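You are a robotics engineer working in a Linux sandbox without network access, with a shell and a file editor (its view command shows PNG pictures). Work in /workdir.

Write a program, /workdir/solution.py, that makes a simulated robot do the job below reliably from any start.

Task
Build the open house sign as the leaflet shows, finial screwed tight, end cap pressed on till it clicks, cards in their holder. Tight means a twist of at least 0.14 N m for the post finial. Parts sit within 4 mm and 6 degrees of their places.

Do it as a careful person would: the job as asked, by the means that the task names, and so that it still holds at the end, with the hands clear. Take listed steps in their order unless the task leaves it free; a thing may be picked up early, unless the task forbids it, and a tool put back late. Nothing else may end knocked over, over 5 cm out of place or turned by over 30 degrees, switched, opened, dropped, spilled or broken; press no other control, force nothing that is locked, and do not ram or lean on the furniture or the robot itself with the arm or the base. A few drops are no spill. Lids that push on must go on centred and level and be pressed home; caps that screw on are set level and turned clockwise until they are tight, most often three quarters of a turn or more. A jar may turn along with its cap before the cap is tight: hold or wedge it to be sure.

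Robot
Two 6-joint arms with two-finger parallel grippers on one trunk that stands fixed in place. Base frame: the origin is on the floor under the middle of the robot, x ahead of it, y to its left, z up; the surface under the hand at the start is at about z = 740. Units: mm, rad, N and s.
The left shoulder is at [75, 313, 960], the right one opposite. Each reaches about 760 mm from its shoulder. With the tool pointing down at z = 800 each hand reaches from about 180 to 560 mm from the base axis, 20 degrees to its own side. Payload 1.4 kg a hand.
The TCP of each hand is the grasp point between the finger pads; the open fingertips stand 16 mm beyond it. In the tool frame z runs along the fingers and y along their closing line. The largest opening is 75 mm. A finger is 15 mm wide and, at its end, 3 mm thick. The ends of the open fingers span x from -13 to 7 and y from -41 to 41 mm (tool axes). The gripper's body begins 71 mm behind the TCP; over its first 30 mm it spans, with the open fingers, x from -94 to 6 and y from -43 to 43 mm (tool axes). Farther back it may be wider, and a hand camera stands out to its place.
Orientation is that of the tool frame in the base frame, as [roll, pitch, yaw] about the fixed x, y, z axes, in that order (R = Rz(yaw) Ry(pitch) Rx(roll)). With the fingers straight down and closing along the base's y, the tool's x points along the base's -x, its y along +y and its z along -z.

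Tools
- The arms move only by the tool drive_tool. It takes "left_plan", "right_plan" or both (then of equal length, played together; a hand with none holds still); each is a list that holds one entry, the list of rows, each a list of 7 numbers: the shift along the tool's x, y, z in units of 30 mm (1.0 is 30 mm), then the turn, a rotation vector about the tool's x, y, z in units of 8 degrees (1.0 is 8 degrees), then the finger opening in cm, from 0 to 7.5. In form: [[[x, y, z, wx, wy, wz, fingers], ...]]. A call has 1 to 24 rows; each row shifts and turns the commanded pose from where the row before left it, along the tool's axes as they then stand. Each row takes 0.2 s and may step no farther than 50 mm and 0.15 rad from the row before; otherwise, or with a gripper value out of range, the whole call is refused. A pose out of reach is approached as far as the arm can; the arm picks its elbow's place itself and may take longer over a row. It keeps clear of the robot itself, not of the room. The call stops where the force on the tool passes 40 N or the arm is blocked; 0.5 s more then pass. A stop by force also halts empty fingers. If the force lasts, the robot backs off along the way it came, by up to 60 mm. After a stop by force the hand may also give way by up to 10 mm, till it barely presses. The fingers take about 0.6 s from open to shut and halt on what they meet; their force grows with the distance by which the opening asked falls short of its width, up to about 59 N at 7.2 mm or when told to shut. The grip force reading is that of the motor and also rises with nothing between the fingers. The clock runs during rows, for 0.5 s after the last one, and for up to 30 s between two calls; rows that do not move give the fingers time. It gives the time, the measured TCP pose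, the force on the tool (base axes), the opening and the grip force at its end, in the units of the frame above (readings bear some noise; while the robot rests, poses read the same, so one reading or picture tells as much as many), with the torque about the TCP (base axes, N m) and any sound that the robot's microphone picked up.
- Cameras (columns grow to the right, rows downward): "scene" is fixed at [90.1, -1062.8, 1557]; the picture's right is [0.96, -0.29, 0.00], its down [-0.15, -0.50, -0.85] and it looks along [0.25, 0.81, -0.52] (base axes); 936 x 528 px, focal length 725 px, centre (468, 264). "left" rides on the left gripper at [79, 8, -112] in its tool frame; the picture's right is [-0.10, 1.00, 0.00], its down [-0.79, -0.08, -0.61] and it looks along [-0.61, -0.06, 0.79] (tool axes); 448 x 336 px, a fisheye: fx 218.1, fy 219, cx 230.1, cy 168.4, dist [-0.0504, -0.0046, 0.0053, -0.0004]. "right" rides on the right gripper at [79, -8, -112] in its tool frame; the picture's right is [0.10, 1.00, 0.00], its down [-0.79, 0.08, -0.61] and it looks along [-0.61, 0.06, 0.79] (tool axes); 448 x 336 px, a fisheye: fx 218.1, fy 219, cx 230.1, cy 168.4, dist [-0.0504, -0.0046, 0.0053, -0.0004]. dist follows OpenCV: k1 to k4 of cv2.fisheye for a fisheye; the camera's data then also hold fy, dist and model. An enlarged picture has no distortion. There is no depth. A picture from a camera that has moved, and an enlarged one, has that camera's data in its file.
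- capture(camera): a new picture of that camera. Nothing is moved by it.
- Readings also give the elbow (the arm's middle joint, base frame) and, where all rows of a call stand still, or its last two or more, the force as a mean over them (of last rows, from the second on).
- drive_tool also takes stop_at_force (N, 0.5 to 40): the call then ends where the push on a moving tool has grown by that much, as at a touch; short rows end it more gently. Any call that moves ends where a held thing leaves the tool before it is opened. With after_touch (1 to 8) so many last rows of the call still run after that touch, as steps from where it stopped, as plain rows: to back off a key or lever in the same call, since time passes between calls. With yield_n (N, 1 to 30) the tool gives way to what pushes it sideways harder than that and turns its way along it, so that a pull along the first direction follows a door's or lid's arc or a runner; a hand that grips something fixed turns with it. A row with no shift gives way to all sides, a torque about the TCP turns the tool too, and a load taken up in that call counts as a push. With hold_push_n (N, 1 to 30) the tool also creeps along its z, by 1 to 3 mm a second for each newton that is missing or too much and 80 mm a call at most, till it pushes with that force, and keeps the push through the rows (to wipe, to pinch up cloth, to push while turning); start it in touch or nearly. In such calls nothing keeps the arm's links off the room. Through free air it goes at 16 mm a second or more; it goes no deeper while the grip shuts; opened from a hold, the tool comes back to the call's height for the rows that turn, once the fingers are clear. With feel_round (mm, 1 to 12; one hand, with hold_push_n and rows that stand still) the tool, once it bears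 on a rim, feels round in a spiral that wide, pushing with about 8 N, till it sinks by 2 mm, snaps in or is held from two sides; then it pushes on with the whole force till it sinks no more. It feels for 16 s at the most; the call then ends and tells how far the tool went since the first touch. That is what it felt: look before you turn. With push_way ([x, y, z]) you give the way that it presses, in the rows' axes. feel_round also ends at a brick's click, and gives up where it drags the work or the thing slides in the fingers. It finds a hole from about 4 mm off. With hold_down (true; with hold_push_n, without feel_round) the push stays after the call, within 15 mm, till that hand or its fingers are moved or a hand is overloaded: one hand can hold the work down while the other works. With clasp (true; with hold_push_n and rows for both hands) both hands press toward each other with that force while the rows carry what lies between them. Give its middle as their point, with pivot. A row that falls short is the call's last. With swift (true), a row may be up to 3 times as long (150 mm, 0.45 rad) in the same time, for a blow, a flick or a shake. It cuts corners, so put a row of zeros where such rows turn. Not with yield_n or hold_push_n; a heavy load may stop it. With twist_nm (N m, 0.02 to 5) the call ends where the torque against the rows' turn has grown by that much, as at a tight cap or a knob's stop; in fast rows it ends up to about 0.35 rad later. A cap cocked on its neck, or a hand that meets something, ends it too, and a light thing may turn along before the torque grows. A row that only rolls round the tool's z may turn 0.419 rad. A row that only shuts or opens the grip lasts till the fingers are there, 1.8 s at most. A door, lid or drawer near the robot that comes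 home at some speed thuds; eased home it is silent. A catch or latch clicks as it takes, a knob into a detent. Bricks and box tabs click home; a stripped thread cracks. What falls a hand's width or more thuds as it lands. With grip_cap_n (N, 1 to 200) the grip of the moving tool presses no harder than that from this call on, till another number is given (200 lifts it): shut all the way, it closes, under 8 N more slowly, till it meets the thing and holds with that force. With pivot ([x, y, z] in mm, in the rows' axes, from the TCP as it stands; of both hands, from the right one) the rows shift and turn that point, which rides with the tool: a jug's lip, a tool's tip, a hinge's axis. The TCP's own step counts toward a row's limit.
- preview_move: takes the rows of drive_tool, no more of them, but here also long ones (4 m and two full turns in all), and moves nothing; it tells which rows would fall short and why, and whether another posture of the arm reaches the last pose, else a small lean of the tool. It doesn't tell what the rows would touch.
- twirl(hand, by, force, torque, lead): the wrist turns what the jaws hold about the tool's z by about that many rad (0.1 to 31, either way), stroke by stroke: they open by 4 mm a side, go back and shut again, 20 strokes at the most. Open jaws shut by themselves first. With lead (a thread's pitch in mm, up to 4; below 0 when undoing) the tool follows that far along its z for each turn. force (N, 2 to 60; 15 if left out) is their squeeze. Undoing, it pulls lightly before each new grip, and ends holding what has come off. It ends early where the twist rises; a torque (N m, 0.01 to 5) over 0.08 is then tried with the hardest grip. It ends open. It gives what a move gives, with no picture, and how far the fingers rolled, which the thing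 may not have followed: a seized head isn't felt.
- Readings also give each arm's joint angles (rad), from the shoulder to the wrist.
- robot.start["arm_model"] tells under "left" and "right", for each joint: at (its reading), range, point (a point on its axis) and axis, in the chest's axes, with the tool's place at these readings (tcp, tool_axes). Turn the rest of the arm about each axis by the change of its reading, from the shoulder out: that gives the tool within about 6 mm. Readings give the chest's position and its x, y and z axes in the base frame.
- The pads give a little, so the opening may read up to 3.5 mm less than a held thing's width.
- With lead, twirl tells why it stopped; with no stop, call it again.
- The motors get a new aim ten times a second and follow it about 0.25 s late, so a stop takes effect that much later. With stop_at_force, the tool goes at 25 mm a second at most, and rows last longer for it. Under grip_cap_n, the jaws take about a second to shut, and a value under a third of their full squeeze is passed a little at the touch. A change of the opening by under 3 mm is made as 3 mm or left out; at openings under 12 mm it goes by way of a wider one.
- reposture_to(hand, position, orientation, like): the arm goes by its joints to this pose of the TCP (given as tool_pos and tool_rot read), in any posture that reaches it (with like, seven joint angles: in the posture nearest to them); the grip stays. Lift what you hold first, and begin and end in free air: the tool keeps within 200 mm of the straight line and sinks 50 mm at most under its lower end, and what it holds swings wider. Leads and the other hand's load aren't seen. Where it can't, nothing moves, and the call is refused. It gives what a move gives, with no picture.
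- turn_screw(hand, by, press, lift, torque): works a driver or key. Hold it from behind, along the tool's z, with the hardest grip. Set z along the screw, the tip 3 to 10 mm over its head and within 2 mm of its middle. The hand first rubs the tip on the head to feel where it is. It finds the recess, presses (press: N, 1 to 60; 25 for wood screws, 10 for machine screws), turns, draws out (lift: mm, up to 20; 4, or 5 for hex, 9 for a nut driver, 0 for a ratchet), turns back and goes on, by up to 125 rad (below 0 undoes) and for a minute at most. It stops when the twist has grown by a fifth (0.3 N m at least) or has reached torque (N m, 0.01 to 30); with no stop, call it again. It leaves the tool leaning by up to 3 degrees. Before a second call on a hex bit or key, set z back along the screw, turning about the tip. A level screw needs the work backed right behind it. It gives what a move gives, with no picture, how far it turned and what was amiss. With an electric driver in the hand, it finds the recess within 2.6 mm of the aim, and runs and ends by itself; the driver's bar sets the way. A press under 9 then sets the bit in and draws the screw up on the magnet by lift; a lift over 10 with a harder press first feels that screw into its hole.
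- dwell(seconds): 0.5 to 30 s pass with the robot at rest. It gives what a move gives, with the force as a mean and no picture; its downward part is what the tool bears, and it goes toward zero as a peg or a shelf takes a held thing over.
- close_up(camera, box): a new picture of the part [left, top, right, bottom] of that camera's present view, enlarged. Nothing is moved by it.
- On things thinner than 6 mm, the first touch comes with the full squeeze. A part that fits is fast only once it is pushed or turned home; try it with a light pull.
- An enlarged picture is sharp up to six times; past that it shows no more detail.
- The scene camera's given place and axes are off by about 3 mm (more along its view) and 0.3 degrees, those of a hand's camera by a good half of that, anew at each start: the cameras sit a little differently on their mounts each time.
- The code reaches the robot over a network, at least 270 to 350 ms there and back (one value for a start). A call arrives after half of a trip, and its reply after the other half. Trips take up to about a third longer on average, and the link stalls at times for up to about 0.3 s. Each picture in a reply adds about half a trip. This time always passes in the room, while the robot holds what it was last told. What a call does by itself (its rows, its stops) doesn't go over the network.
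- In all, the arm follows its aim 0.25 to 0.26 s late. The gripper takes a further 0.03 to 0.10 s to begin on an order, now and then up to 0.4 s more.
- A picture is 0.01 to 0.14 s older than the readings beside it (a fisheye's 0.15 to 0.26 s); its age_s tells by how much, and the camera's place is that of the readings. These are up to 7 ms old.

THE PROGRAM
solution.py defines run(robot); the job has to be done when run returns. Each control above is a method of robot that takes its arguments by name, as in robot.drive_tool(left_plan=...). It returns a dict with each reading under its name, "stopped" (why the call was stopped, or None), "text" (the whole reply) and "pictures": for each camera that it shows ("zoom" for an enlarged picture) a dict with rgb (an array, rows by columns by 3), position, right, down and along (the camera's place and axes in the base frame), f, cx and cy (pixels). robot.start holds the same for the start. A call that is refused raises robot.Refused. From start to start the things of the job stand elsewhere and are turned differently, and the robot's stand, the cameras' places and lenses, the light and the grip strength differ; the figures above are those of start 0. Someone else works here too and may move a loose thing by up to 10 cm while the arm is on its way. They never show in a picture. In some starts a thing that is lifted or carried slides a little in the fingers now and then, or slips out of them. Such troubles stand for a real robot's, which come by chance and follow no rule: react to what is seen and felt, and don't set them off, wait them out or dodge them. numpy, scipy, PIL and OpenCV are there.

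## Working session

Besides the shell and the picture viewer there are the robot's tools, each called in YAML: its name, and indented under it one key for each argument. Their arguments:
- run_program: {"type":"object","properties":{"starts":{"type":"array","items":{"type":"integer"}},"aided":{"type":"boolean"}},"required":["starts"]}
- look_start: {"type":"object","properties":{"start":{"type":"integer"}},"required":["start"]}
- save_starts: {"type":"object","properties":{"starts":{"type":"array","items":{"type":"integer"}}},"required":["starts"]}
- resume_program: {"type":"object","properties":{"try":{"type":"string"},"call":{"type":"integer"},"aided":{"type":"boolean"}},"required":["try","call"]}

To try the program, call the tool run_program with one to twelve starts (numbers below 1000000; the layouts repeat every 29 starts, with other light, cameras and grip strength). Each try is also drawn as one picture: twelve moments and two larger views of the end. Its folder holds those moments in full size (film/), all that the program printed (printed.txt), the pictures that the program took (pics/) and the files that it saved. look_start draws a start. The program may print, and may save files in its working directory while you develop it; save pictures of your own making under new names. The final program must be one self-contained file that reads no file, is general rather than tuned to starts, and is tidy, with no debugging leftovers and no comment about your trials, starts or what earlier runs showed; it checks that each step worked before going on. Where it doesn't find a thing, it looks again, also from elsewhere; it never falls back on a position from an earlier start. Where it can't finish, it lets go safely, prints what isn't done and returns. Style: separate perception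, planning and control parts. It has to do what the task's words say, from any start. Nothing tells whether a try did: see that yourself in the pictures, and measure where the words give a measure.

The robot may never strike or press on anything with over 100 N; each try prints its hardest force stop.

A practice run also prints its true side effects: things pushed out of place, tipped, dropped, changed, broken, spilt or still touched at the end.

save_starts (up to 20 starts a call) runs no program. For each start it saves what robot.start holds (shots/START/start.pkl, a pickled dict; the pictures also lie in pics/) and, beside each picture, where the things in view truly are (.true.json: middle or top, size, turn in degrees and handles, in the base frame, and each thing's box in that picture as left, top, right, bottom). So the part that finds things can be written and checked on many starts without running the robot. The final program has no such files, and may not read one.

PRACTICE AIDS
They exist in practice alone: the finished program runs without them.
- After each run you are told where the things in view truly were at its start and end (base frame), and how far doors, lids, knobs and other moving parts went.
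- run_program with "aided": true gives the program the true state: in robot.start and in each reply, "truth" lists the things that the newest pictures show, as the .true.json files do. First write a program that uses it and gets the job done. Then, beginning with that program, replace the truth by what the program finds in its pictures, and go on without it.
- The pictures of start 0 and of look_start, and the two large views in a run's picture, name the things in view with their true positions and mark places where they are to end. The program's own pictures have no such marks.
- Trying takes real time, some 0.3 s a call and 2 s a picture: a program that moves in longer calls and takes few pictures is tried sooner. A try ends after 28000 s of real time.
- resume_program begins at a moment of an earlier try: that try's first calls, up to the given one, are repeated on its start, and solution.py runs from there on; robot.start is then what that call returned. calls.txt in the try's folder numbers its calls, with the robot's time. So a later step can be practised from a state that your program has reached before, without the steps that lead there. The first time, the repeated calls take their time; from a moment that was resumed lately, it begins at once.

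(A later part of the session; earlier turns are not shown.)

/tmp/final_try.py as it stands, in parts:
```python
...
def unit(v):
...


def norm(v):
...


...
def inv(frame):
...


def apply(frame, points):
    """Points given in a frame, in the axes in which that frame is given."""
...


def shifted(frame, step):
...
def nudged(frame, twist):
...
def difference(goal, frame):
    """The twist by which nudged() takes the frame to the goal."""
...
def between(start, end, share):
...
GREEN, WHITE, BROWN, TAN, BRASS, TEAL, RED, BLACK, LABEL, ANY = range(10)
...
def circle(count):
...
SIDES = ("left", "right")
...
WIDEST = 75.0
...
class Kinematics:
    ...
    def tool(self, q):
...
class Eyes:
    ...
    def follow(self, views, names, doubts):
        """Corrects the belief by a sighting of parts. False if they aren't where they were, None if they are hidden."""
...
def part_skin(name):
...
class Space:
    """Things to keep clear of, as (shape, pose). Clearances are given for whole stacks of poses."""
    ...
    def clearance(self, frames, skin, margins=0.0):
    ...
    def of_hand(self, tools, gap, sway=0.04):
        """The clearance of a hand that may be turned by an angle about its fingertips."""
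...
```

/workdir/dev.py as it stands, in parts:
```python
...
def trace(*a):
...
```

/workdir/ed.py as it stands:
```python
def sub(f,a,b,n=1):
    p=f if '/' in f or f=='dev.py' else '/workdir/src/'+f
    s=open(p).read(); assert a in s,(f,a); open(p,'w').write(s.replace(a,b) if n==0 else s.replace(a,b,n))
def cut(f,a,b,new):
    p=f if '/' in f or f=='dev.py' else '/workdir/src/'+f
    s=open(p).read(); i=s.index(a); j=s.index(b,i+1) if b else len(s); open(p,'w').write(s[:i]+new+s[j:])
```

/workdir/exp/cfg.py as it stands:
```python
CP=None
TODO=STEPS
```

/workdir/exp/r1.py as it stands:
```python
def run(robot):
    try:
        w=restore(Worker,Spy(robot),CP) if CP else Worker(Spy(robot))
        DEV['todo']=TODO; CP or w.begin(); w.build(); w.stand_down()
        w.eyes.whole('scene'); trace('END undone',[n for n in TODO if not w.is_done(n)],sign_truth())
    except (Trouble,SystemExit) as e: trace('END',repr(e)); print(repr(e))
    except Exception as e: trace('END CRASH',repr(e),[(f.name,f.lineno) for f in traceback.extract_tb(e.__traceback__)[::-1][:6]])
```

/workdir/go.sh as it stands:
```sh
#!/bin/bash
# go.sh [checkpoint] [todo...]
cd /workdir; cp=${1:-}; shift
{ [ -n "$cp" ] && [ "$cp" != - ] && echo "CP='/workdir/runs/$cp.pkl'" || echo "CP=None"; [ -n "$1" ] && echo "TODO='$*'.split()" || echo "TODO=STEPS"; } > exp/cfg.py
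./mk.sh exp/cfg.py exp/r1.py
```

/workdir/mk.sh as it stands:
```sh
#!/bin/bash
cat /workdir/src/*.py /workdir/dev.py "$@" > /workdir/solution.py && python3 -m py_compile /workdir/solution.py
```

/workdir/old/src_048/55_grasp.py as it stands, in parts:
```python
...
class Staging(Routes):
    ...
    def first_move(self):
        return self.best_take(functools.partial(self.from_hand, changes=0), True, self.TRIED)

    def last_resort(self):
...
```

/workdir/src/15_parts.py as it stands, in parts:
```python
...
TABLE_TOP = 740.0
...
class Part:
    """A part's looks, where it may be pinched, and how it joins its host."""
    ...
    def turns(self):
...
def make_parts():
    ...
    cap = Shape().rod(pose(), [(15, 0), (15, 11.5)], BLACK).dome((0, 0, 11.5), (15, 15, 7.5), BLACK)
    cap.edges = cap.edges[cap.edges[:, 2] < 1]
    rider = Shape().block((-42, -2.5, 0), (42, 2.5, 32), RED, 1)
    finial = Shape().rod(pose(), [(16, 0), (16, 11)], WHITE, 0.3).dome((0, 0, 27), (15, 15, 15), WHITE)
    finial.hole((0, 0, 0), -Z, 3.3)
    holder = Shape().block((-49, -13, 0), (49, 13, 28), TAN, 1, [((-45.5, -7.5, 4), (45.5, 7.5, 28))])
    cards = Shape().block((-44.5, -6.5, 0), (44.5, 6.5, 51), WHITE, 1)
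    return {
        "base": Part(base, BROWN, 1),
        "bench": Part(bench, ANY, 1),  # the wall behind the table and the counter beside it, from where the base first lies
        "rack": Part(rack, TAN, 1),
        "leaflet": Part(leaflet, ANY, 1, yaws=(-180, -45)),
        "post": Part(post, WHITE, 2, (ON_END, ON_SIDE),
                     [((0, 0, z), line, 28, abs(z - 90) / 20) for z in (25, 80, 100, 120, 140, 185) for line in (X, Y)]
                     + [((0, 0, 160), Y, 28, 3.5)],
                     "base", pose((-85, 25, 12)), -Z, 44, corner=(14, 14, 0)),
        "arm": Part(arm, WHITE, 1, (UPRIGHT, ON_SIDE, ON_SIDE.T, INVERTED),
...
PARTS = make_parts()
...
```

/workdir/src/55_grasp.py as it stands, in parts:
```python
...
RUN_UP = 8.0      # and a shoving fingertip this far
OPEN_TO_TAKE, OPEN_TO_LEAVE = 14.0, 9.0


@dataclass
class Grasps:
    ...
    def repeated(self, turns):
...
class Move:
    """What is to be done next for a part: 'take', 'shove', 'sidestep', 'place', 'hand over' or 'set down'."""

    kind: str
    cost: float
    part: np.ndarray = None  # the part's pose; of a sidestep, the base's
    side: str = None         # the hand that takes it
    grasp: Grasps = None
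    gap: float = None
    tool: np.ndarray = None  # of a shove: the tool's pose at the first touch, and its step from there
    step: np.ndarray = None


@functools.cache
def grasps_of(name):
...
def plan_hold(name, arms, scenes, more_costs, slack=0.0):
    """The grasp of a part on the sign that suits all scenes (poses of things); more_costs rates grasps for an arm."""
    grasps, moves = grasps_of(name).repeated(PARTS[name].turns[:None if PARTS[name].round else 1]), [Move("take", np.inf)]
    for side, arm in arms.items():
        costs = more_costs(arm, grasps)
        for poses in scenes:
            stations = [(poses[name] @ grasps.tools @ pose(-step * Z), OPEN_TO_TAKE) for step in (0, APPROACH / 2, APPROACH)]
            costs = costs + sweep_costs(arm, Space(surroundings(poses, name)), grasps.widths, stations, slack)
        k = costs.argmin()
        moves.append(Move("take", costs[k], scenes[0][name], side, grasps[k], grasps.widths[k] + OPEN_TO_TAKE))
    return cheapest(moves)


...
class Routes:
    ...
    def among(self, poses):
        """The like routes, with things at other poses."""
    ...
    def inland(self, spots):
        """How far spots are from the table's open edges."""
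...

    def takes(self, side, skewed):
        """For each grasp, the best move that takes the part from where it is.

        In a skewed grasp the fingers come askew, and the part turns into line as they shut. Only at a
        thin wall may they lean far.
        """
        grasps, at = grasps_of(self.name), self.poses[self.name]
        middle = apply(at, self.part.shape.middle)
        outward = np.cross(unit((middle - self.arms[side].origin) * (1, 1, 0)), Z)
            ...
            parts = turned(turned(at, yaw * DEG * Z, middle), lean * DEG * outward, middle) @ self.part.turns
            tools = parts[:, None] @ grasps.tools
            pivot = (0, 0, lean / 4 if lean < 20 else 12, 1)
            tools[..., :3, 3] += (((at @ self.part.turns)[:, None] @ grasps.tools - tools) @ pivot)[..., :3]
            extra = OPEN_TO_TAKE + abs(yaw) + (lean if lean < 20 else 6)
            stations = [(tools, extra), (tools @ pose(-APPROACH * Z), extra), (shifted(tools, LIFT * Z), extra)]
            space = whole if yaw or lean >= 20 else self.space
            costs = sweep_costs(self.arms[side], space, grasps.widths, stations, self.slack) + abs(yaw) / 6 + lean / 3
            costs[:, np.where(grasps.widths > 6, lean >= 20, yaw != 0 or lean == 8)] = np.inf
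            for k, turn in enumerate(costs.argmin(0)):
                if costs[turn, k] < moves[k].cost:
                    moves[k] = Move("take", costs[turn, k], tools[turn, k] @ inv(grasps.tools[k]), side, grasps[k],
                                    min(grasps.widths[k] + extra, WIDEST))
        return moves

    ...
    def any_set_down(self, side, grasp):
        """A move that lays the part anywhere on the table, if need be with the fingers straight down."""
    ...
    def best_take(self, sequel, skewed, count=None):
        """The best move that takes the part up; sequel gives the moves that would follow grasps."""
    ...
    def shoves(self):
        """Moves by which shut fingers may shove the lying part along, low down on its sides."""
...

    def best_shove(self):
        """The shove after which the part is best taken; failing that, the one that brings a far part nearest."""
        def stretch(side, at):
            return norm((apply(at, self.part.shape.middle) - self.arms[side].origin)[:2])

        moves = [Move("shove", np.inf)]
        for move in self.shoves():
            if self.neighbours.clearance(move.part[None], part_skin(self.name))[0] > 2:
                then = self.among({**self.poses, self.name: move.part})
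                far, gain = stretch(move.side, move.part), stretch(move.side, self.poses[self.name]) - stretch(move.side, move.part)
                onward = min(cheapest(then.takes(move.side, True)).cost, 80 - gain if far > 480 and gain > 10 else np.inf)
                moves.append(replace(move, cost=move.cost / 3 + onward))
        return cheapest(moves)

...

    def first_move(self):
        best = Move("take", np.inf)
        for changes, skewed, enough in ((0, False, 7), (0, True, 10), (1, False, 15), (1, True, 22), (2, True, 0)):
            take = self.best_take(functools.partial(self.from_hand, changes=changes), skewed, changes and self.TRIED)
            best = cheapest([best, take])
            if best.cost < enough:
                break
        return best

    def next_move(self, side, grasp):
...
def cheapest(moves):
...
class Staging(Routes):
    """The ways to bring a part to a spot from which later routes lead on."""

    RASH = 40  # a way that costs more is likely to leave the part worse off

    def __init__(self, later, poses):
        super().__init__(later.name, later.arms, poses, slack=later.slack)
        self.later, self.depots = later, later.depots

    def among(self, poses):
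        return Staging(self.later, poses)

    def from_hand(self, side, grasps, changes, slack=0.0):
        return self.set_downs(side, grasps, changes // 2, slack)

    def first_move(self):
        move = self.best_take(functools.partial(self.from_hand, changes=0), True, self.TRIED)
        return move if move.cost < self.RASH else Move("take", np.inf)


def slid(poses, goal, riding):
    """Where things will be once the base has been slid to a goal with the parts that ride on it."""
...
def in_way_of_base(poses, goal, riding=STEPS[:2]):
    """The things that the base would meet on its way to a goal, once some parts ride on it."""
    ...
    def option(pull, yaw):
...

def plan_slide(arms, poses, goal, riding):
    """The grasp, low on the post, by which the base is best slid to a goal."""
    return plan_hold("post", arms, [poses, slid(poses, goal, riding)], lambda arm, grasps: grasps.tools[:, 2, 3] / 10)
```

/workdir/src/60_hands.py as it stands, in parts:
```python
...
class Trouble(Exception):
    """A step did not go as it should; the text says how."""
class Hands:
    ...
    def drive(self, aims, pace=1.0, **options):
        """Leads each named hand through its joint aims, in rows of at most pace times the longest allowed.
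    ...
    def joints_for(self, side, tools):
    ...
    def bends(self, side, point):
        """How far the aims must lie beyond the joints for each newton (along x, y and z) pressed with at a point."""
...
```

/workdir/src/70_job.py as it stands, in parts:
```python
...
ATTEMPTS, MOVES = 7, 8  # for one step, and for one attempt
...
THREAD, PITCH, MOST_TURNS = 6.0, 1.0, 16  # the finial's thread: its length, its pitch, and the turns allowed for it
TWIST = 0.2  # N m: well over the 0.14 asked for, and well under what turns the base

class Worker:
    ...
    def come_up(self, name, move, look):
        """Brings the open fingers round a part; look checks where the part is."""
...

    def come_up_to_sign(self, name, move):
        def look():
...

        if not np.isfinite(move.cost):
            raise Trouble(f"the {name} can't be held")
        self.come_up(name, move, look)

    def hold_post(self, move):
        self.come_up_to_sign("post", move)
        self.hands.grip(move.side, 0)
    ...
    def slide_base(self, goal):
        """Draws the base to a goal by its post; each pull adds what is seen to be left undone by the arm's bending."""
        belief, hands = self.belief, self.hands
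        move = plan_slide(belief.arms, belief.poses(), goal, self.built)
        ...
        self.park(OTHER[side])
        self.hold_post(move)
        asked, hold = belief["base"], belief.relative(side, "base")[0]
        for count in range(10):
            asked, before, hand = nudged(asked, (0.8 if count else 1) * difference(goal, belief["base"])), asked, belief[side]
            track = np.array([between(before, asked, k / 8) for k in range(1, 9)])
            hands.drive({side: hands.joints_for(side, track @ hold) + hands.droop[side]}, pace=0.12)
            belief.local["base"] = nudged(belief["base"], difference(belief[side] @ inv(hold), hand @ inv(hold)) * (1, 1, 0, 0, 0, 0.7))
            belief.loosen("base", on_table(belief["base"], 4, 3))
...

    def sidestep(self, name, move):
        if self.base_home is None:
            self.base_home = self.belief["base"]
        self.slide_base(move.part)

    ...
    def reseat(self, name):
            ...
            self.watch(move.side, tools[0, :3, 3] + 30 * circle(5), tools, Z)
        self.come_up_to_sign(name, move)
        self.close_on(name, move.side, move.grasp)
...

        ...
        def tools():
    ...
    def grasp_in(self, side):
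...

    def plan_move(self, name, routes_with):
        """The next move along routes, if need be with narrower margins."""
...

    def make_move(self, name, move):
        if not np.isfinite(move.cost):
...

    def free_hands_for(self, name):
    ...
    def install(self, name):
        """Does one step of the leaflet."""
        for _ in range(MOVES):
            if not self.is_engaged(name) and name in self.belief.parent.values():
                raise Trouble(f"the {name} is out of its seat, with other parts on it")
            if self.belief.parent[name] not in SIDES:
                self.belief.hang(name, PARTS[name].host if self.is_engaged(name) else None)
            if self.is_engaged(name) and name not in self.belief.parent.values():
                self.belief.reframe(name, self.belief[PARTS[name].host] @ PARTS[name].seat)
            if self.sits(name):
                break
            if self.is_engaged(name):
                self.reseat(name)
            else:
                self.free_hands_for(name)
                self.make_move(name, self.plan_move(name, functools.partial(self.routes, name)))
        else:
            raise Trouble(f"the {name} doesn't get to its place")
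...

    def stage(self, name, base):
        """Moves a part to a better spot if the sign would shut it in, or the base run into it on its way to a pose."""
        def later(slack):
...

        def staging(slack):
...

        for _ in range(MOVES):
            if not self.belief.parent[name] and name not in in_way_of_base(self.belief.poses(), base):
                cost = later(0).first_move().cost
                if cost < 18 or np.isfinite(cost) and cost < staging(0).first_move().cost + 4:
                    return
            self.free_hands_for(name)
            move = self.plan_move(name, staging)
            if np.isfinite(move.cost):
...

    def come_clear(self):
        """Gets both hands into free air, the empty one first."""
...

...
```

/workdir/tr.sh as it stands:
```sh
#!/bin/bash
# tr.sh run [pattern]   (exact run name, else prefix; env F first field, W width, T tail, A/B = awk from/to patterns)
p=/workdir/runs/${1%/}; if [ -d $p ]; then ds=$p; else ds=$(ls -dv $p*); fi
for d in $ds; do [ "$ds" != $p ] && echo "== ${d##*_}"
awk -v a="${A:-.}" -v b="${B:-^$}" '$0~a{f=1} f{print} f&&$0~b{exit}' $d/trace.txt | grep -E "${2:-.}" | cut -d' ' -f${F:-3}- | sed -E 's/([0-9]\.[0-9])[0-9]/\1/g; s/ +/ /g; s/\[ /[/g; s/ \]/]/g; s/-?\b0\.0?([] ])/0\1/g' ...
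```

View /workdir/v/a.png

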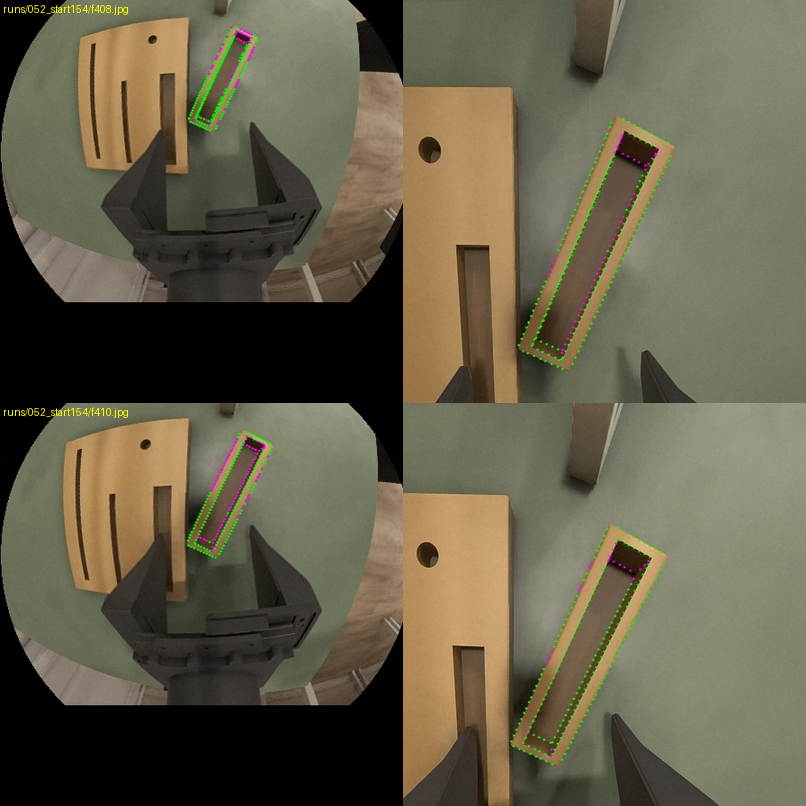

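```bash
cd /workdir && cat > /tmp/e.py <<'E'
from ed import *
G,J,P='src/55_grasp.py','src/70_job.py','src/15_parts.py'
sub(P,'''"base": Part(base, BROWN, 1),''','''"base": Part(base, BROWN, 1, pinches=[((-85, 25, 47), line, 46, 0) for line in (X, Y)]),''')
sub(G,'''    step: np.ndarray = None

''','''    step: np.ndarray = None
    held: str = None         # of a hold on the sign: the part that is held

''')
sub(G,'''    grasps, moves = grasps_of(name).repeated(PARTS[name].turns[:None if PARTS[name].round else 1]), [Move("take", np.inf)]
''','''    grasps = grasps_of(name).repeated(PARTS[name].turns[:None if PARTS[name].round else 1])
    moves = [Move("take", np.inf, held=name)]
''')
sub(G,'''scenes[0][name], side, grasps[k], grasps.widths[k] + OPEN_TO_TAKE))''','''scenes[0][name], side, grasps[k], grasps.widths[k] + OPEN_TO_TAKE, held=name))''')
sub(G,'''OPEN_TO_TAKE, OPEN_TO_LEAVE = 14.0, 9.0
''','''OPEN_TO_TAKE, OPEN_TO_LEAVE = 14.0, 9.0
RASH = 38.0       # a way that costs more is likely to leave the part worse off
''')
sub(G,'''yaw != 0 or lean == 8)] = np.inf
''','''yaw != 0 or lean == 8)] = np.inf
            for turn, k in np.argwhere(np.isfinite(costs)) if yaw else ():
                if costs[turn, k] < moves[k].cost and not self.shuts_freely(tools[turn, k], grasps[k], extra):
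                    costs[turn, k] = np.inf
''')
sub(G,'''    def takes(self, side, skewed):''','''    def shuts_freely(self, tool, grasp, extra):
        """Whether fingers that are open by an extra width meet nothing as they shut, nor the part as it turns between them."""
        gaps = np.minimum(grasp.widths[0] + np.arange(0, extra, 15), WIDEST)
        return (self.neighbours.clearance(tool @ inv(grasp.tools), part_skin(self.name))[0] > -2
                and all(self.space.of_hand(tool[None], gap)[0] > -self.slack - 1 for gap in gaps))

    def takes(self, side, skewed):''')
cut(G,'''    def best_shove(self):''','''    def first_move(self):
        best = Move''','''    def awkwardness(self):
        """The least cost of taking the part up, whatever is to follow."""
        return min(move.cost + cost for side in SIDES for move, cost in zip(self.takes(side, True), grasps_of(self.name).costs))

    def best_shove(self):
        """The shove after which the part is best taken; failing that, the one that brings a far part nearest."""
        def stretch(side, at):
            return norm((apply(at, self.part.shape.middle) - self.arms[side].origin)[:2])

        moves = [Move("shove", np.inf)]
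        for move in self.shoves():
            if self.neighbours.clearance(move.part[None], part_skin(self.name))[0] > 2:
                then = self.among({**self.poses, self.name: move.part})
                far, gain = stretch(move.side, move.part), stretch(move.side, self.poses[self.name]) - stretch(move.side, move.part)
                onward = min(then.awkwardness(), 80 - gain if far > 480 and gain > 10 else np.inf)
                moves.append(replace(move, cost=3 + move.cost / 3 + onward))
        return cheapest(moves)

    def best_sidestep(self, riding):
        """A slide of the base, for a while, after which the sign no longer bars the routes.

        Loose parts that lie in the base's way are to be put aside first.
        """
        poses, options = self.poses, []
        sunk = shifted(poses[self.name], -8 * Z)[None]
        on_base = Space([(PARTS["base"].shape, poses["base"])]).clearance(sunk, part_skin(self.name))[0] < -3
        for step in (*50 * circle(12), *90 * circle(16), *120 * circle(24)) if "post" in riding and not on_base else ():
            goal = shifted(poses["base"], step)
            met = in_way_of_base(poses, goal, riding)
            if self.inland(goal[:3, 3]) > 160 and all(PARTS[name].host and PARTS[name].steady and name != self.name for name in met):
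                short = slid(poses, shifted(goal, -6 * unit(step)), riding)
                then = self.among({name: at for name, at in short.items() if name not in met})
                options.append((then.awkwardness() + 2 + norm(step) / 40 + 2 * len(met), goal, then))
        for cost, goal, then in sorted(options, key=lambda option: option[0])[:4]:
            if np.isfinite(cost) and np.isfinite(then.first_move().cost + plan_slide(self.arms, poses, goal, riding).cost):
                return Move("sidestep", cost, goal)
        return Move("sidestep", np.inf)

    def easing(self, riding):
        """A move after which the part is taken more surely than now; the riding parts may be slid along with the base."""
        move = cheapest([self.best_shove(), self.best_sidestep(riding)])
        return move if move.cost < self.awkwardness() else None

''')
sub(G,'''    RASH = 40  # a way that costs more is likely to leave the part worse off

''','')
sub(G,'''self.RASH''','''RASH''')
cut(G,'''def plan_slide(''',None,'''def plan_slide(arms, poses, goal, riding):
    """The grasp by which the base is best slid to a goal: a low one, or the sign would tip."""
    def hold(name):
        return plan_hold(name, arms, [poses, slid(poses, goal, riding)],
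                         lambda arm, grasps: ((poses[name] @ grasps.tools)[:, 2, 3] - TABLE_TOP) / 8 + grasps.costs * (name == "base"))

    return cheapest([hold("base"), hold("post")])
''')
sub(J,'''    def come_up_to_sign(self, name, move):''','''    def come_up_to_sign(self, move):''')
sub(J,'''            raise Trouble(f"the {name} can't be held")
        self.come_up(name, move, look)

    def hold_post(self, move):
        self.come_up_to_sign("post", move)''','''            raise Trouble(f"the {move.held} can't be held")
        self.come_up(move.held, move, look)

    def hold_sign(self, move):
        self.come_up_to_sign(move)''')
sub(J,'''self.come_up_to_sign(name, move)''','''self.come_up_to_sign(move)''')
sub(J,'''self.hold_post(''','''self.hold_sign(''',0)
sub(J,'''"""Draws the base to a goal by its post; each pull adds what is seen to be left undone by the arm's bending."""''',
'''"""Slides the base to a goal; each pull adds what is seen to be left undone by the arm's bending."""''')
sub(J,'''        for count in range(10):
            asked, before, hand = nudged(asked, (0.8 if count else 1) * difference(goal, belief["base"])), asked, belief[side]
            track = np.array([between(before, asked, k / 8) for k in range(1, 9)])
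            hands.drive({side: hands.joints_for(side, track @ hold) + hands.droop[side]}, pace=0.12)
''','''        step = difference(goal @ hold, asked @ hold)[:3]
        for count in range(-int(norm(step) / 40), 10):
            rest, before, hand = difference(goal, belief["base"]), asked, belief[side]
            asked = nudged(asked, 0.8 * rest / max(norm(rest[:3]) / 40, 1))
            track = np.array([between(before, asked, k / 8) for k in range(1, 9)])
            lead = hands.droop[side] + hands.bends(side, hand[:3, 3]) @ unit(step) * DRAG
            hands.drive({side: hands.joints_for(side, track @ hold) + lead}, pace=0.12)
''')
sub(J,'''TWIST = 0.2 ''','''DRAG = 5.0  # N: somewhat less than it takes to slide the base
TWIST = 0.2 ''')
sub(J,'''    def sidestep(self, name, move):
''','''    def sidestep(self, name, move):
        for each in sorted(in_way_of_base(self.belief.poses(), move.part, self.built)):
            self.stage(each, move.part, may_sidestep=False)
''')
cut(J,'''    def plan_move(self''','''    def make_move(''','''    def plan_move(self, name, routes_with, may_sidestep=True):
        """The next move along routes, if need be with narrower margins, or one that makes a rash take surer."""
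        side = self.belief.parent[name]
        for slack in (0.0, 2.0):
            routes = routes_with(slack)
            move = routes.next_move(side, self.grasp_in(side)) if side else routes.first_move()
            if np.isfinite(move.cost):
                break
        if side and np.isinf(move.cost):
            move = routes.any_set_down(side, self.grasp_in(side))
        elif not side and move.cost > RASH:
            move = routes.easing(self.built if may_sidestep else ()) or move
        trace("MOVE", name, move.kind, side or move.side, move.cost, slack or "", "staging" * isinstance(routes, Staging))
        return move

''')
sub(J,'''    def stage(self, name, base):''','''    def stage(self, name, base, may_sidestep=True):''')
sub(J,'''name not in in_way_of_base(self.belief.poses(), base):''','''name not in in_way_of_base(self.belief.poses(), base, self.built):''')
sub(J,'''if cost < 18 or np.isfinite(cost) and cost <''','''if cost < 18 or cost < RASH and cost <''')
sub(J,'''self.plan_move(name, staging)''','''self.plan_move(name, staging, may_sidestep)''')
E
PYTHONPATH=/workdir python3 /tmp/e.py && ./go.sh - && grep -n "steady" src/15_parts.py | cut -c1-150; cat mocks.sh; time ./mocks.sh 9 16; for k in 9 16; do F=1 W=130 ./tr.sh mock$k 'MOVE.*(staging|holder)|BASE|TROUBLE|END'; done
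```

```text
28:    steady: tuple = (0,)       # the costs of setting it down in the first of these ways
89:                    "arm", pose((-39.5, 0, -26)), -Z, 26, steady=(5, 0), spare=10),
96:                      hollow=True, steady=(), lift=1.4, yaws=(-200, -20), footing=4),
103:                      steady=(4,), yaws=(-200, -20), footing=8),
105:                       "post", pose((0, 0, 200)), -Z, 11, steady=(1, 0), bite=1.2),
#!/bin/bash
# mocks.sh layouts...   (uses a private copy of the build)
cd /workdir; mkdir -p /tmp/mk; { cat src/*.py dev.py; echo "CP=None;TODO=STEPS;ATTEMPTS=${AT:-2}"; cat exp/r1.py; } > /tmp/mk/solution.py
printf '%s\n' "$@" | OMP_NUM_THREADS=1 OPENBLAS_NUM_THREADS=1 SOL=/tmp/mk xargs -P2 -I{} sh -c "python3 exp/mock.py {} $PARTS > /tmp/mk/{}.log 2>&1"
13 54s BASE [-21. 0 -6.]
13 61s MOVE cap take right 21.4 staging
21 63s MOVE cap set down right 12.4 staging
29 76s MOVE holder take None inf 2.0 staging
59 122s MOVE holder sidestep None 28.2 2.0 staging
59 125s MOVE arm take right 10.1 staging
66 126s MOVE arm set down right 8.3 staging
75 131s MOVE cards take left 11.3 staging
82 132s MOVE cards set down left 11.2 staging
91 137s MOVE peg take right 13.5 staging
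98 139s MOVE peg set down right 13.5 staging
124 146s MOVE holder take right 34.5 staging
134 147s MOVE holder set down right 16.2 staging
463 200s MOVE holder take left 4.3 
470 200s MOVE holder place left 1.6 
509 204s END undone [] true 
13 59s BASE [-42. 0 -9.]
13 78s MOVE holder take None inf 2.0 staging
34 130s MOVE holder sidestep None 22.0 2.0 staging
51 138s MOVE holder take right 36.7 staging
59 139s MOVE holder set down right 18.0 staging
358 178s MOVE holder take left 8.1 
366 179s MOVE holder place left 4.6 
407 183s END undone [] true 
real	3m24.969s
user	6m16.589s
sys	0m7.745s
```

```bash
cd /workdir && cat > /tmp/e.py <<'E'
from ed import *
G,J,P='src/55_grasp.py','src/70_job.py','src/15_parts.py'
sub(G,'''        move = self.best_take(functools.partial(self.from_hand, changes=0), True, self.TRIED)
        return move if move.cost < RASH else Move("take", np.inf)
''','''        return self.best_take(functools.partial(self.from_hand, changes=0), True, self.TRIED)
''')
cut(J,'''        for _ in range(MOVES):
            if not self.belief.parent[name] and''','''    def come_clear(''','''        for _ in range(MOVES):
            may_stay = not self.belief.parent[name] and name not in in_way_of_base(self.belief.poses(), base, self.built)
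            cost = later(0).first_move().cost if may_stay else np.inf
            if cost < 18 or cost < RASH and cost < staging(0).first_move().cost + 4:
                return
            self.free_hands_for(name)
            move = self.plan_move(name, staging, may_sidestep)
            limit = cost - 4 if "post" in self.built else RASH  # a rash take waits till the base can be slid
            if np.isinf(move.cost) or move.kind == "take" and move.cost > limit:
                return
            self.make_move(name, move)
            if move.kind == "set down":
                return

''')
E
PYTHONPATH=/workdir python3 /tmp/e.py && ./go.sh - && cat src/35_belief.py | grep -n -A12 "def reframe"; rm -rf runs/052_*/pics runs/052_*/film runs/052_*/f*.jpg
```

```text
64:    def reframe(self, name, like):
65-        """Describes a symmetric part by that one of its equal poses which is most like a given pose."""
66-        wanted = inv(self[name]) @ like
67-        turn = max(PARTS[name].turns, key=lambda each: (each * wanted).sum())
68-        change = np.eye(len(self.covariance))
69-        change[self.slots[name], self.slots[name]] = adjoint(inv(turn))
70-        self.local[name], self.covariance = self.local[name] @ turn, change @ self.covariance @ change.T
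71-
72-    def poses(self):
73-        return {name: self[name] for name in self.local if name in PARTS}
74-
75-    def corrected(self, errors=None):
76-        """A copy with errors put right."""
```

```bash
cd /workdir && ./go.sh - post arm peg && cat exp/cfg.py
```

```text
CP=None
TODO='post arm peg'.split()
```

run_program:
  starts: [96,125,154,38,74,103,45,80,76,42,40,77]
  aided: true

```text
start 96: the program ran to its end; ended at 2002 s after 1649 calls; force stops 0; side effects: sign post is still touched; picture: runs/053_start96/film.png
truly, at the start (base frame, mm): sign post middle [387.0, 138.0, 754.0], turned -96.0 degrees; sign arm middle [393.0, -191.0, 754.0], turned -81.0 degrees; brass locking peg middle [451.0, -114.0, 760.0], turned -161.0 degrees; hanging sign panel middle [616.0, 225.0, 806.0], turned -89.0 degrees; rider strip middle [573.0, 250.0, 764.0], turned -89.0 degrees; card holder middle [697.0, 48.0, 754.0], turned -122.0 degrees; sales card pack middle [468.0, 87.0, 765.0], turned 73.0 degrees; arm end cap middle [680.0, -139.0, 749.0], turned 170.0 degrees; post finial middle [476.0, -239.0, 755.0], turned -162.0 degrees; sign parts rack middle [574.0, 224.0, 749.0], turned -89.0 degrees; sign base middle [570.0, -25.0, 768.0], turned -90.0 degrees
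truly, at the end (base frame, mm): sign post middle [248.0, 391.0, 1116.0], turned -69.0 degrees; sign arm middle [386.0, -278.0, 754.0], turned 147.0 degrees; brass locking peg middle [393.0, 253.0, 747.0], turned -131.0 degrees; hanging sign panel middle [550.0, 239.0, 806.0], turned -84.0 degrees; rider strip middle [510.0, 258.0, 764.0], turned -84.0 degrees; card holder middle [696.0, 48.0, 754.0], turned -122.0 degrees; sales card pack middle [356.0, 163.0, 746.0], turned 62.0 degrees; arm end cap middle [537.0, -301.0, 749.0], turned -179.0 degrees; post finial middle [464.0, -249.0, 755.0], turned -162.0 degrees; sign base middle [229.0, 303.0, 1016.0], turned -69.0 degrees
At the holder: the right hand can't reach that far.
At the holder: the right hand can't reach that far.
At the holder: the right hand can't reach that far.
At the base: the base isn't back in its place.
At the base: the left hand met something.
At the base: the left hand met something.
At the post: the left hand met something.
At the post: the left hand met something.
At the post: the left hand met something.
At the arm: the left hand met something.
At the arm: the base isn't found.
At the arm: the base isn't found.
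At the arm: the base isn't found.
At the arm: the base isn't found.
At the arm: the base isn't found.
At the arm: the base isn't found.
At the base: the base isn't found.
At the base: the base isn't found.
At the base: the base isn't found.

start 125: the program ran to its end; ended at 1033 s after 649 calls; force stops 1, the hardest at 40 N; side effects: none; picture: runs/053_start125/film.png
truly, at the start (base frame, mm): sign post middle [387.0, 138.0, 754.0], turned -96.0 degrees; sign arm middle [393.0, -191.0, 754.0], turned -81.0 degrees; brass locking peg middle [451.0, -114.0, 760.0], turned -161.0 degrees; hanging sign panel middle [616.0, 225.0, 806.0], turned -89.0 degrees; rider strip middle [573.0, 250.0, 764.0], turned -89.0 degrees; card holder middle [697.0, 48.0, 754.0], turned -122.0 degrees; sales card pack middle [468.0, 87.0, 765.0], turned 73.0 degrees; arm end cap middle [680.0, -139.0, 749.0], turned 170.0 degrees; post finial middle [476.0, -239.0, 755.0], turned -162.0 degrees; sign base middle [570.0, -25.0, 768.0], turned -90.0 degrees; sign parts rack middle [574.0, 224.0, 749.0], turned -89.0 degrees
truly, at the end (base frame, mm): sign post middle [582.0, 56.0, 858.0], turned -95.0 degrees; sign arm middle [573.0, -28.0, 908.0], turned 85.0 degrees; brass locking peg middle [584.0, 81.0, 919.0], turned 143.0 degrees; hanging sign panel middle [616.0, 225.0, 806.0], turned -89.0 degrees; rider strip middle [573.0, 250.0, 764.0], turned -89.0 degrees; sales card pack middle [385.0, 274.0, 765.0], turned 100.0 degrees; arm end cap middle [680.0, -139.0, 749.0], turned 170.0 degrees; post finial middle [476.0, -239.0, 755.0], turned -162.0 degrees
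At the base: a move was stopped: stopped in row 1 (left hand): the force on the tool passed its limit at 40 N (the readings are from after the stop); the commanded pose is now the measured one.

start 154: the program ran to its end; ended at 1067 s after 673 calls; force stops 1, the hardest at 40 N; side effects: none; picture: runs/053_start154/film.png
truly, at the start (base frame, mm): sign post middle [387.0, 138.0, 754.0], turned -96.0 degrees; sign arm middle [393.0, -191.0, 754.0], turned -81.0 degrees; brass locking peg middle [451.0, -114.0, 760.0], turned -161.0 degrees; hanging sign panel middle [616.0, 225.0, 806.0], turned -89.0 degrees; rider strip middle [573.0, 250.0, 764.0], turned -89.0 degrees; card holder middle [697.0, 48.0, 754.0], turned -122.0 degrees; sales card pack middle [468.0, 87.0, 765.0], turned 73.0 degrees; arm end cap middle [680.0, -139.0, 749.0], turned 170.0 degrees; post finial middle [476.0, -239.0, 755.0], turned -162.0 degrees; sign parts rack middle [574.0, 224.0, 749.0], turned -89.0 degrees; sign base middle [570.0, -25.0, 768.0], turned -90.0 degrees
truly, at the end (base frame, mm): sign post middle [583.0, 56.0, 858.0], turned -95.0 degrees; sign arm middle [577.0, -29.0, 908.0], turned 85.0 degrees; brass locking peg middle [585.0, 81.0, 919.0], turned 157.0 degrees; hanging sign panel middle [616.0, 225.0, 806.0], turned -89.0 degrees; rider strip middle [573.0, 250.0, 764.0], turned -89.0 degrees; card holder middle [438.0, 232.0, 754.0], turned -119.0 degrees; sales card pack middle [388.0, 280.0, 765.0], turned -80.0 degrees; arm end cap middle [680.0, -139.0, 749.0], turned 170.0 degrees; post finial middle [476.0, -239.0, 755.0], turned -162.0 degrees
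At the holder: the holder isn't where it should lie.
At the base: a move was stopped: stopped in row 1 (left hand): the force on the tool passed its limit at 40 N (the readings are from after the stop); the commanded pose is now the measured one.

start 38: the program ran to its end; ended at 1020 s after 609 calls; force stops 0; side effects: none; picture: runs/053_start38/film.png
truly, at the start (base frame, mm): sign post middle [387.0, 138.0, 754.0], turned -96.0 degrees; sign arm middle [394.0, -190.0, 754.0], turned -81.0 degrees; brass locking peg middle [451.0, -114.0, 760.0], turned -161.0 degrees; hanging sign panel middle [616.0, 225.0, 806.0], turned -89.0 degrees; rider strip middle [573.0, 250.0, 764.0], turned -89.0 degrees; card holder middle [697.0, 48.0, 754.0], turned -122.0 degrees; sales card pack middle [468.0, 87.0, 765.0], turned 73.0 degrees; arm end cap middle [680.0, -139.0, 749.0], turned 170.0 degrees; post finial middle [476.0, -239.0, 755.0], turned -162.0 degrees; sign parts rack middle [574.0, 224.0, 749.0], turned -89.0 degrees; sign base middle [570.0, -25.0, 768.0], turned -90.0 degrees
truly, at the end (base frame, mm): sign post middle [582.0, 57.0, 858.0], turned -95.0 degrees; sign arm middle [575.0, -27.0, 908.0], turned 85.0 degrees; brass locking peg middle [584.0, 82.0, 919.0], turned 180.0 degrees; hanging sign panel middle [616.0, 225.0, 806.0], turned -89.0 degrees; rider strip middle [573.0, 250.0, 764.0], turned -89.0 degrees; card holder middle [413.0, 297.0, 754.0], turned -141.0 degrees; sales card pack middle [387.0, 147.0, 765.0], turned 60.0 degrees; arm end cap middle [388.0, -76.0, 749.0], turned 105.0 degrees; post finial middle [476.0, -239.0, 755.0], turned -162.0 degrees

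start 74: the program ran to its end; ended at 723 s after 432 calls; force stops 0; side effects: none; picture: runs/053_start74/film.png
truly, at the start (base frame, mm): sign post middle [382.0, 73.0, 754.0], turned -99.0 degrees; sign arm middle [322.0, -207.0, 754.0], turned -74.0 degrees; brass locking peg middle [435.0, 275.0, 760.0], turned -133.0 degrees; hanging sign panel middle [603.0, 224.0, 806.0], turned -88.0 degrees; rider strip middle [560.0, 248.0, 764.0], turned -88.0 degrees; card holder middle [712.0, -56.0, 754.0], turned 141.0 degrees; sales card pack middle [464.0, 137.0, 765.0], turned 98.0 degrees; arm end cap middle [563.0, -286.0, 749.0], turned 9.0 degrees; post finial middle [466.0, -344.0, 755.0], turned -70.0 degrees
truly, at the end (base frame, mm): sign post middle [510.0, 8.0, 858.0], turned 85.0 degrees; sign arm middle [502.0, -76.0, 908.0], turned 83.0 degrees; brass locking peg middle [513.0, 33.0, 919.0], turned -152.0 degrees; hanging sign panel middle [603.0, 224.0, 806.0], turned -88.0 degrees; rider strip middle [560.0, 248.0, 764.0], turned -88.0 degrees; card holder middle [712.0, -56.0, 754.0], turned 141.0 degrees; sales card pack middle [464.0, 137.0, 765.0], turned 98.0 degrees; arm end cap middle [563.0, -286.0, 749.0], turned 9.0 degrees; post finial middle [466.0, -344.0, 755.0], turned -70.0 degrees
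At the post: the post isn't where it should lie.
At the arm: a move was stopped: stopped in row 1 (right hand): the held thing left the tool; the commanded pose is now the measured one.

start 103: the program ran to its end; ended at 454 s after 264 calls; force stops 0; side effects: none; picture: runs/053_start103/film.png
truly, at the start (base frame, mm): sign post middle [382.0, 73.0, 754.0], turned -99.0 degrees; sign arm middle [322.0, -207.0, 754.0], turned -74.0 degrees; brass locking peg middle [435.0, 275.0, 760.0], turned -133.0 degrees; hanging sign panel middle [603.0, 224.0, 806.0], turned -88.0 degrees; rider strip middle [560.0, 248.0, 764.0], turned -88.0 degrees; card holder middle [712.0, -56.0, 754.0], turned 141.0 degrees; sales card pack middle [464.0, 137.0, 765.0], turned 98.0 degrees; arm end cap middle [563.0, -286.0, 749.0], turned 9.0 degrees; post finial middle [466.0, -343.0, 755.0], turned -69.0 degrees; sign parts rack middle [561.0, 222.0, 749.0], turned -88.0 degrees; sign base middle [520.0, -75.0, 768.0], turned -90.0 degrees
truly, at the end (base frame, mm): sign post middle [512.0, 9.0, 858.0], turned 86.0 degrees; sign arm middle [507.0, -76.0, 908.0], turned 85.0 degrees; brass locking peg middle [513.0, 33.0, 919.0], turned -149.0 degrees; hanging sign panel middle [603.0, 224.0, 806.0], turned -88.0 degrees; rider strip middle [560.0, 248.0, 764.0], turned -88.0 degrees; card holder middle [712.0, -56.0, 754.0], turned 141.0 degrees; sales card pack middle [464.0, 137.0, 765.0], turned 98.0 degrees; arm end cap middle [563.0, -286.0, 749.0], turned 9.0 degrees; post finial middle [466.0, -343.0, 755.0], turned -69.0 degrees

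start 45: the program ran to its end; ended at 532 s after 307 calls; force stops 0; side effects: none; picture: runs/053_start45/film.png
truly, at the start (base frame, mm): sign post middle [382.0, 73.0, 754.0], turned -99.0 degrees; sign arm middle [322.0, -207.0, 754.0], turned -74.0 degrees; brass locking peg middle [435.0, 275.0, 760.0], turned -133.0 degrees; hanging sign panel middle [603.0, 224.0, 806.0], turned -88.0 degrees; rider strip middle [560.0, 248.0, 764.0], turned -88.0 degrees; card holder middle [712.0, -56.0, 754.0], turned 141.0 degrees; sales card pack middle [464.0, 137.0, 765.0], turned 98.0 degrees; arm end cap middle [563.0, -286.0, 749.0], turned 9.0 degrees; post finial middle [466.0, -344.0, 755.0], turned -70.0 degrees; sign parts rack middle [561.0, 222.0, 749.0], turned -88.0 degrees; sign base middle [520.0, -75.0, 768.0], turned -90.0 degrees
truly, at the end (base frame, mm): sign post middle [512.0, 9.0, 858.0], turned 86.0 degrees; sign arm middle [505.0, -75.0, 908.0], turned 84.0 degrees; brass locking peg middle [514.0, 34.0, 919.0], turned -152.0 degrees; hanging sign panel middle [603.0, 224.0, 806.0], turned -88.0 degrees; rider strip middle [560.0, 248.0, 764.0], turned -88.0 degrees; card holder middle [712.0, -56.0, 754.0], turned 141.0 degrees; sales card pack middle [464.0, 137.0, 765.0], turned 98.0 degrees; arm end cap middle [563.0, -286.0, 749.0], turned 9.0 degrees; post finial middle [466.0, -344.0, 755.0], turned -70.0 degrees

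start 80: the program ran to its end; ended at 613 s after 377 calls; force stops 0; side effects: none; picture: runs/053_start80/film.png
truly, at the start (base frame, mm): sign post middle [477.0, 88.0, 754.0], turned -130.0 degrees; sign arm middle [281.0, -163.0, 754.0], turned -146.0 degrees; brass locking peg middle [609.0, 44.0, 760.0], turned 34.0 degrees; hanging sign panel middle [709.0, -62.0, 806.0], turned -139.0 degrees; rider strip middle [701.0, -13.0, 764.0], turned -139.0 degrees; card holder middle [569.0, -272.0, 754.0], turned -129.0 degrees; sales card pack middle [536.0, 51.0, 765.0], turned -109.0 degrees; arm end cap middle [214.0, -135.0, 749.0], turned -48.0 degrees; post finial middle [340.0, -2.0, 755.0], turned 70.0 degrees; sign base middle [491.0, -173.0, 768.0], turned -135.0 degrees; sign parts rack middle [681.0, -30.0, 749.0], turned -139.0 degrees
truly, at the end (base frame, mm): sign post middle [509.0, -103.0, 858.0], turned -114.0 degrees; sign arm middle [476.0, -180.0, 908.0], turned 66.0 degrees; brass locking peg middle [519.0, -80.0, 919.0], turned -31.0 degrees; hanging sign panel middle [709.0, -62.0, 806.0], turned -139.0 degrees; rider strip middle [701.0, -13.0, 764.0], turned -139.0 degrees; card holder middle [569.0, -272.0, 754.0], turned -129.0 degrees; sales card pack middle [536.0, 51.0, 765.0], turned -109.0 degrees; arm end cap middle [214.0, -135.0, 749.0], turned -48.0 degrees; post finial middle [333.0, -1.0, 755.0], turned 158.0 degrees; sign leaflet middle [545.0, -536.0, 873.0], turned -138.0 degrees

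start 76: the program ran to its end; ended at 598 s after 367 calls; force stops 0; side effects: none; picture: runs/053_start76/film.png
truly, at the start (base frame, mm): sign post middle [393.0, -63.0, 754.0], turned -136.0 degrees; sign arm middle [234.0, -149.0, 754.0], turned -139.0 degrees; brass locking peg middle [417.0, 98.0, 760.0], turned -94.0 degrees; hanging sign panel middle [645.0, 20.0, 806.0], turned -168.0 degrees; rider strip middle [662.0, 66.0, 764.0], turned -168.0 degrees; card holder middle [264.0, -388.0, 754.0], turned -142.0 degrees; sales card pack middle [686.0, -103.0, 765.0], turned 36.0 degrees; arm end cap middle [254.0, -297.0, 749.0], turned 135.0 degrees; post finial middle [448.0, -322.0, 755.0], turned 1.0 degrees; sign base middle [421.0, -173.0, 768.0], turned -135.0 degrees; sign leaflet middle [447.0, -536.0, 873.0], turned -138.0 degrees; sign parts rack middle [636.0, 61.0, 749.0], turned -168.0 degrees
truly, at the end (base frame, mm): sign post middle [439.0, -106.0, 858.0], turned -116.0 degrees; sign arm middle [402.0, -182.0, 908.0], turned 64.0 degrees; brass locking peg middle [450.0, -84.0, 919.0], turned -117.0 degrees; hanging sign panel middle [645.0, 20.0, 806.0], turned -168.0 degrees; card holder middle [264.0, -388.0, 754.0], turned -142.0 degrees; sales card pack middle [686.0, -103.0, 765.0], turned 36.0 degrees; arm end cap middle [254.0, -297.0, 749.0], turned 135.0 degrees; post finial middle [446.0, -328.0, 755.0], turned -87.0 degrees; sign leaflet middle [447.0, -536.0, 873.0], turned -138.0 degrees
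At the arm: the arm isn't where it should lie.

start 42: the program ran to its end; ended at 604 s after 361 calls; force stops 0; side effects: none; picture: runs/053_start42/film.png
truly, at the start (base frame, mm): sign post middle [325.0, -69.0, 754.0], turned -100.0 degrees; sign arm middle [390.0, -427.0, 754.0], turned -89.0 degrees; brass locking peg middle [386.0, -174.0, 760.0], turned 23.0 degrees; hanging sign panel middle [544.0, 104.0, 806.0], turned -73.0 degrees; rider strip middle [496.0, 116.0, 764.0], turned -73.0 degrees; card holder middle [661.0, -282.0, 754.0], turned 116.0 degrees; sales card pack middle [696.0, 20.0, 765.0], turned 43.0 degrees; arm end cap middle [525.0, -394.0, 749.0], turned -81.0 degrees; post finial middle [286.0, -324.0, 755.0], turned -150.0 degrees; sign base middle [520.0, -225.0, 768.0], turned -90.0 degrees; sign parts rack middle [504.0, 91.0, 749.0], turned -73.0 degrees
truly, at the end (base frame, mm): sign post middle [504.0, -137.0, 858.0], turned -86.0 degrees; sign arm middle [511.0, -221.0, 908.0], turned 95.0 degrees; brass locking peg middle [501.0, -112.0, 919.0], turned -17.0 degrees; hanging sign panel middle [544.0, 104.0, 806.0], turned -73.0 degrees; rider strip middle [496.0, 116.0, 764.0], turned -73.0 degrees; card holder middle [661.0, -282.0, 754.0], turned 116.0 degrees; sales card pack middle [696.0, 20.0, 765.0], turned 43.0 degrees; arm end cap middle [525.0, -394.0, 749.0], turned -81.0 degrees; post finial middle [286.0, -324.0, 755.0], turned -150.0 degrees
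truly, parts that move: back door lever turns from 0 (shut) to 40 (open) degrees: -0 at the start, -0 to -0 on the way, -0 at the end

start 40: the program ran to its end; ended at 449 s after 266 calls; force stops 0; side effects: none; picture: runs/053_start40/film.png
truly, at the start (base frame, mm): sign post middle [315.0, 91.0, 754.0], turned -82.0 degrees; sign arm middle [407.0, -109.0, 754.0], turned -99.0 degrees; brass locking peg middle [618.0, 272.0, 760.0], turned 75.0 degrees; hanging sign panel middle [550.0, 301.0, 806.0], turned -83.0 degrees; rider strip middle [506.0, 322.0, 764.0], turned -83.0 degrees; card holder middle [617.0, -326.0, 754.0], turned 92.0 degrees; sales card pack middle [542.0, 207.0, 765.0], turned -178.0 degrees; arm end cap middle [536.0, -415.0, 749.0], turned 96.0 degrees; post finial middle [619.0, -187.0, 755.0], turned -1.0 degrees; sign parts rack middle [509.0, 296.0, 749.0], turned -83.0 degrees
truly, at the end (base frame, mm): sign post middle [545.0, 109.0, 858.0], turned 90.0 degrees; sign arm middle [545.0, 25.0, 908.0], turned 89.0 degrees; brass locking peg middle [545.0, 134.0, 919.0], turned -14.0 degrees; hanging sign panel middle [550.0, 301.0, 806.0], turned -83.0 degrees; card holder middle [617.0, -326.0, 754.0], turned 92.0 degrees; sales card pack middle [542.0, 207.0, 765.0], turned -178.0 degrees; arm end cap middle [536.0, -415.0, 749.0], turned 96.0 degrees; post finial middle [619.0, -187.0, 755.0], turned -1.0 degrees

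start 77: the program ran to its end; ended at 584 s after 354 calls; force stops 0; side effects: none; picture: runs/053_start77/film.png
truly, at the start (base frame, mm): sign post middle [361.0, 27.0, 754.0], turned -90.0 degrees; sign arm middle [378.0, -223.0, 754.0], turned -86.0 degrees; brass locking peg middle [625.0, 23.0, 760.0], turned 174.0 degrees; hanging sign panel middle [536.0, 116.0, 806.0], turned -94.0 degrees; rider strip middle [496.0, 144.0, 764.0], turned -94.0 degrees; card holder middle [545.0, -406.0, 754.0], turned -9.0 degrees; sales card pack middle [683.0, -59.0, 765.0], turned -50.0 degrees; arm end cap middle [599.0, -487.0, 749.0], turned 51.0 degrees; post finial middle [313.0, -276.0, 755.0], turned 157.0 degrees; sign base middle [520.0, -175.0, 768.0], turned -90.0 degrees; sign parts rack middle [494.0, 118.0, 749.0], turned -94.0 degrees
truly, at the end (base frame, mm): sign post middle [519.0, -97.0, 858.0], turned 79.0 degrees; sign arm middle [504.0, -180.0, 908.0], turned 80.0 degrees; brass locking peg middle [524.0, -73.0, 919.0], turned 72.0 degrees; hanging sign panel middle [536.0, 116.0, 806.0], turned -94.0 degrees; rider strip middle [496.0, 144.0, 764.0], turned -94.0 degrees; card holder middle [545.0, -406.0, 754.0], turned -9.0 degrees; sales card pack middle [683.0, -59.0, 765.0], turned -50.0 degrees; arm end cap middle [599.0, -487.0, 749.0], turned 51.0 degrees; post finial middle [312.0, -282.0, 755.0], turned -115.0 degrees
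truly, parts that move: back door lever turns from 0 (shut) to 40 (open) degrees: -0 at the start, -0 to -0 on the way, -0 at the end
At the post: a move was stopped: stopped in row 7 (right hand): the held thing left the tool; the commanded pose is now the measured one.
```

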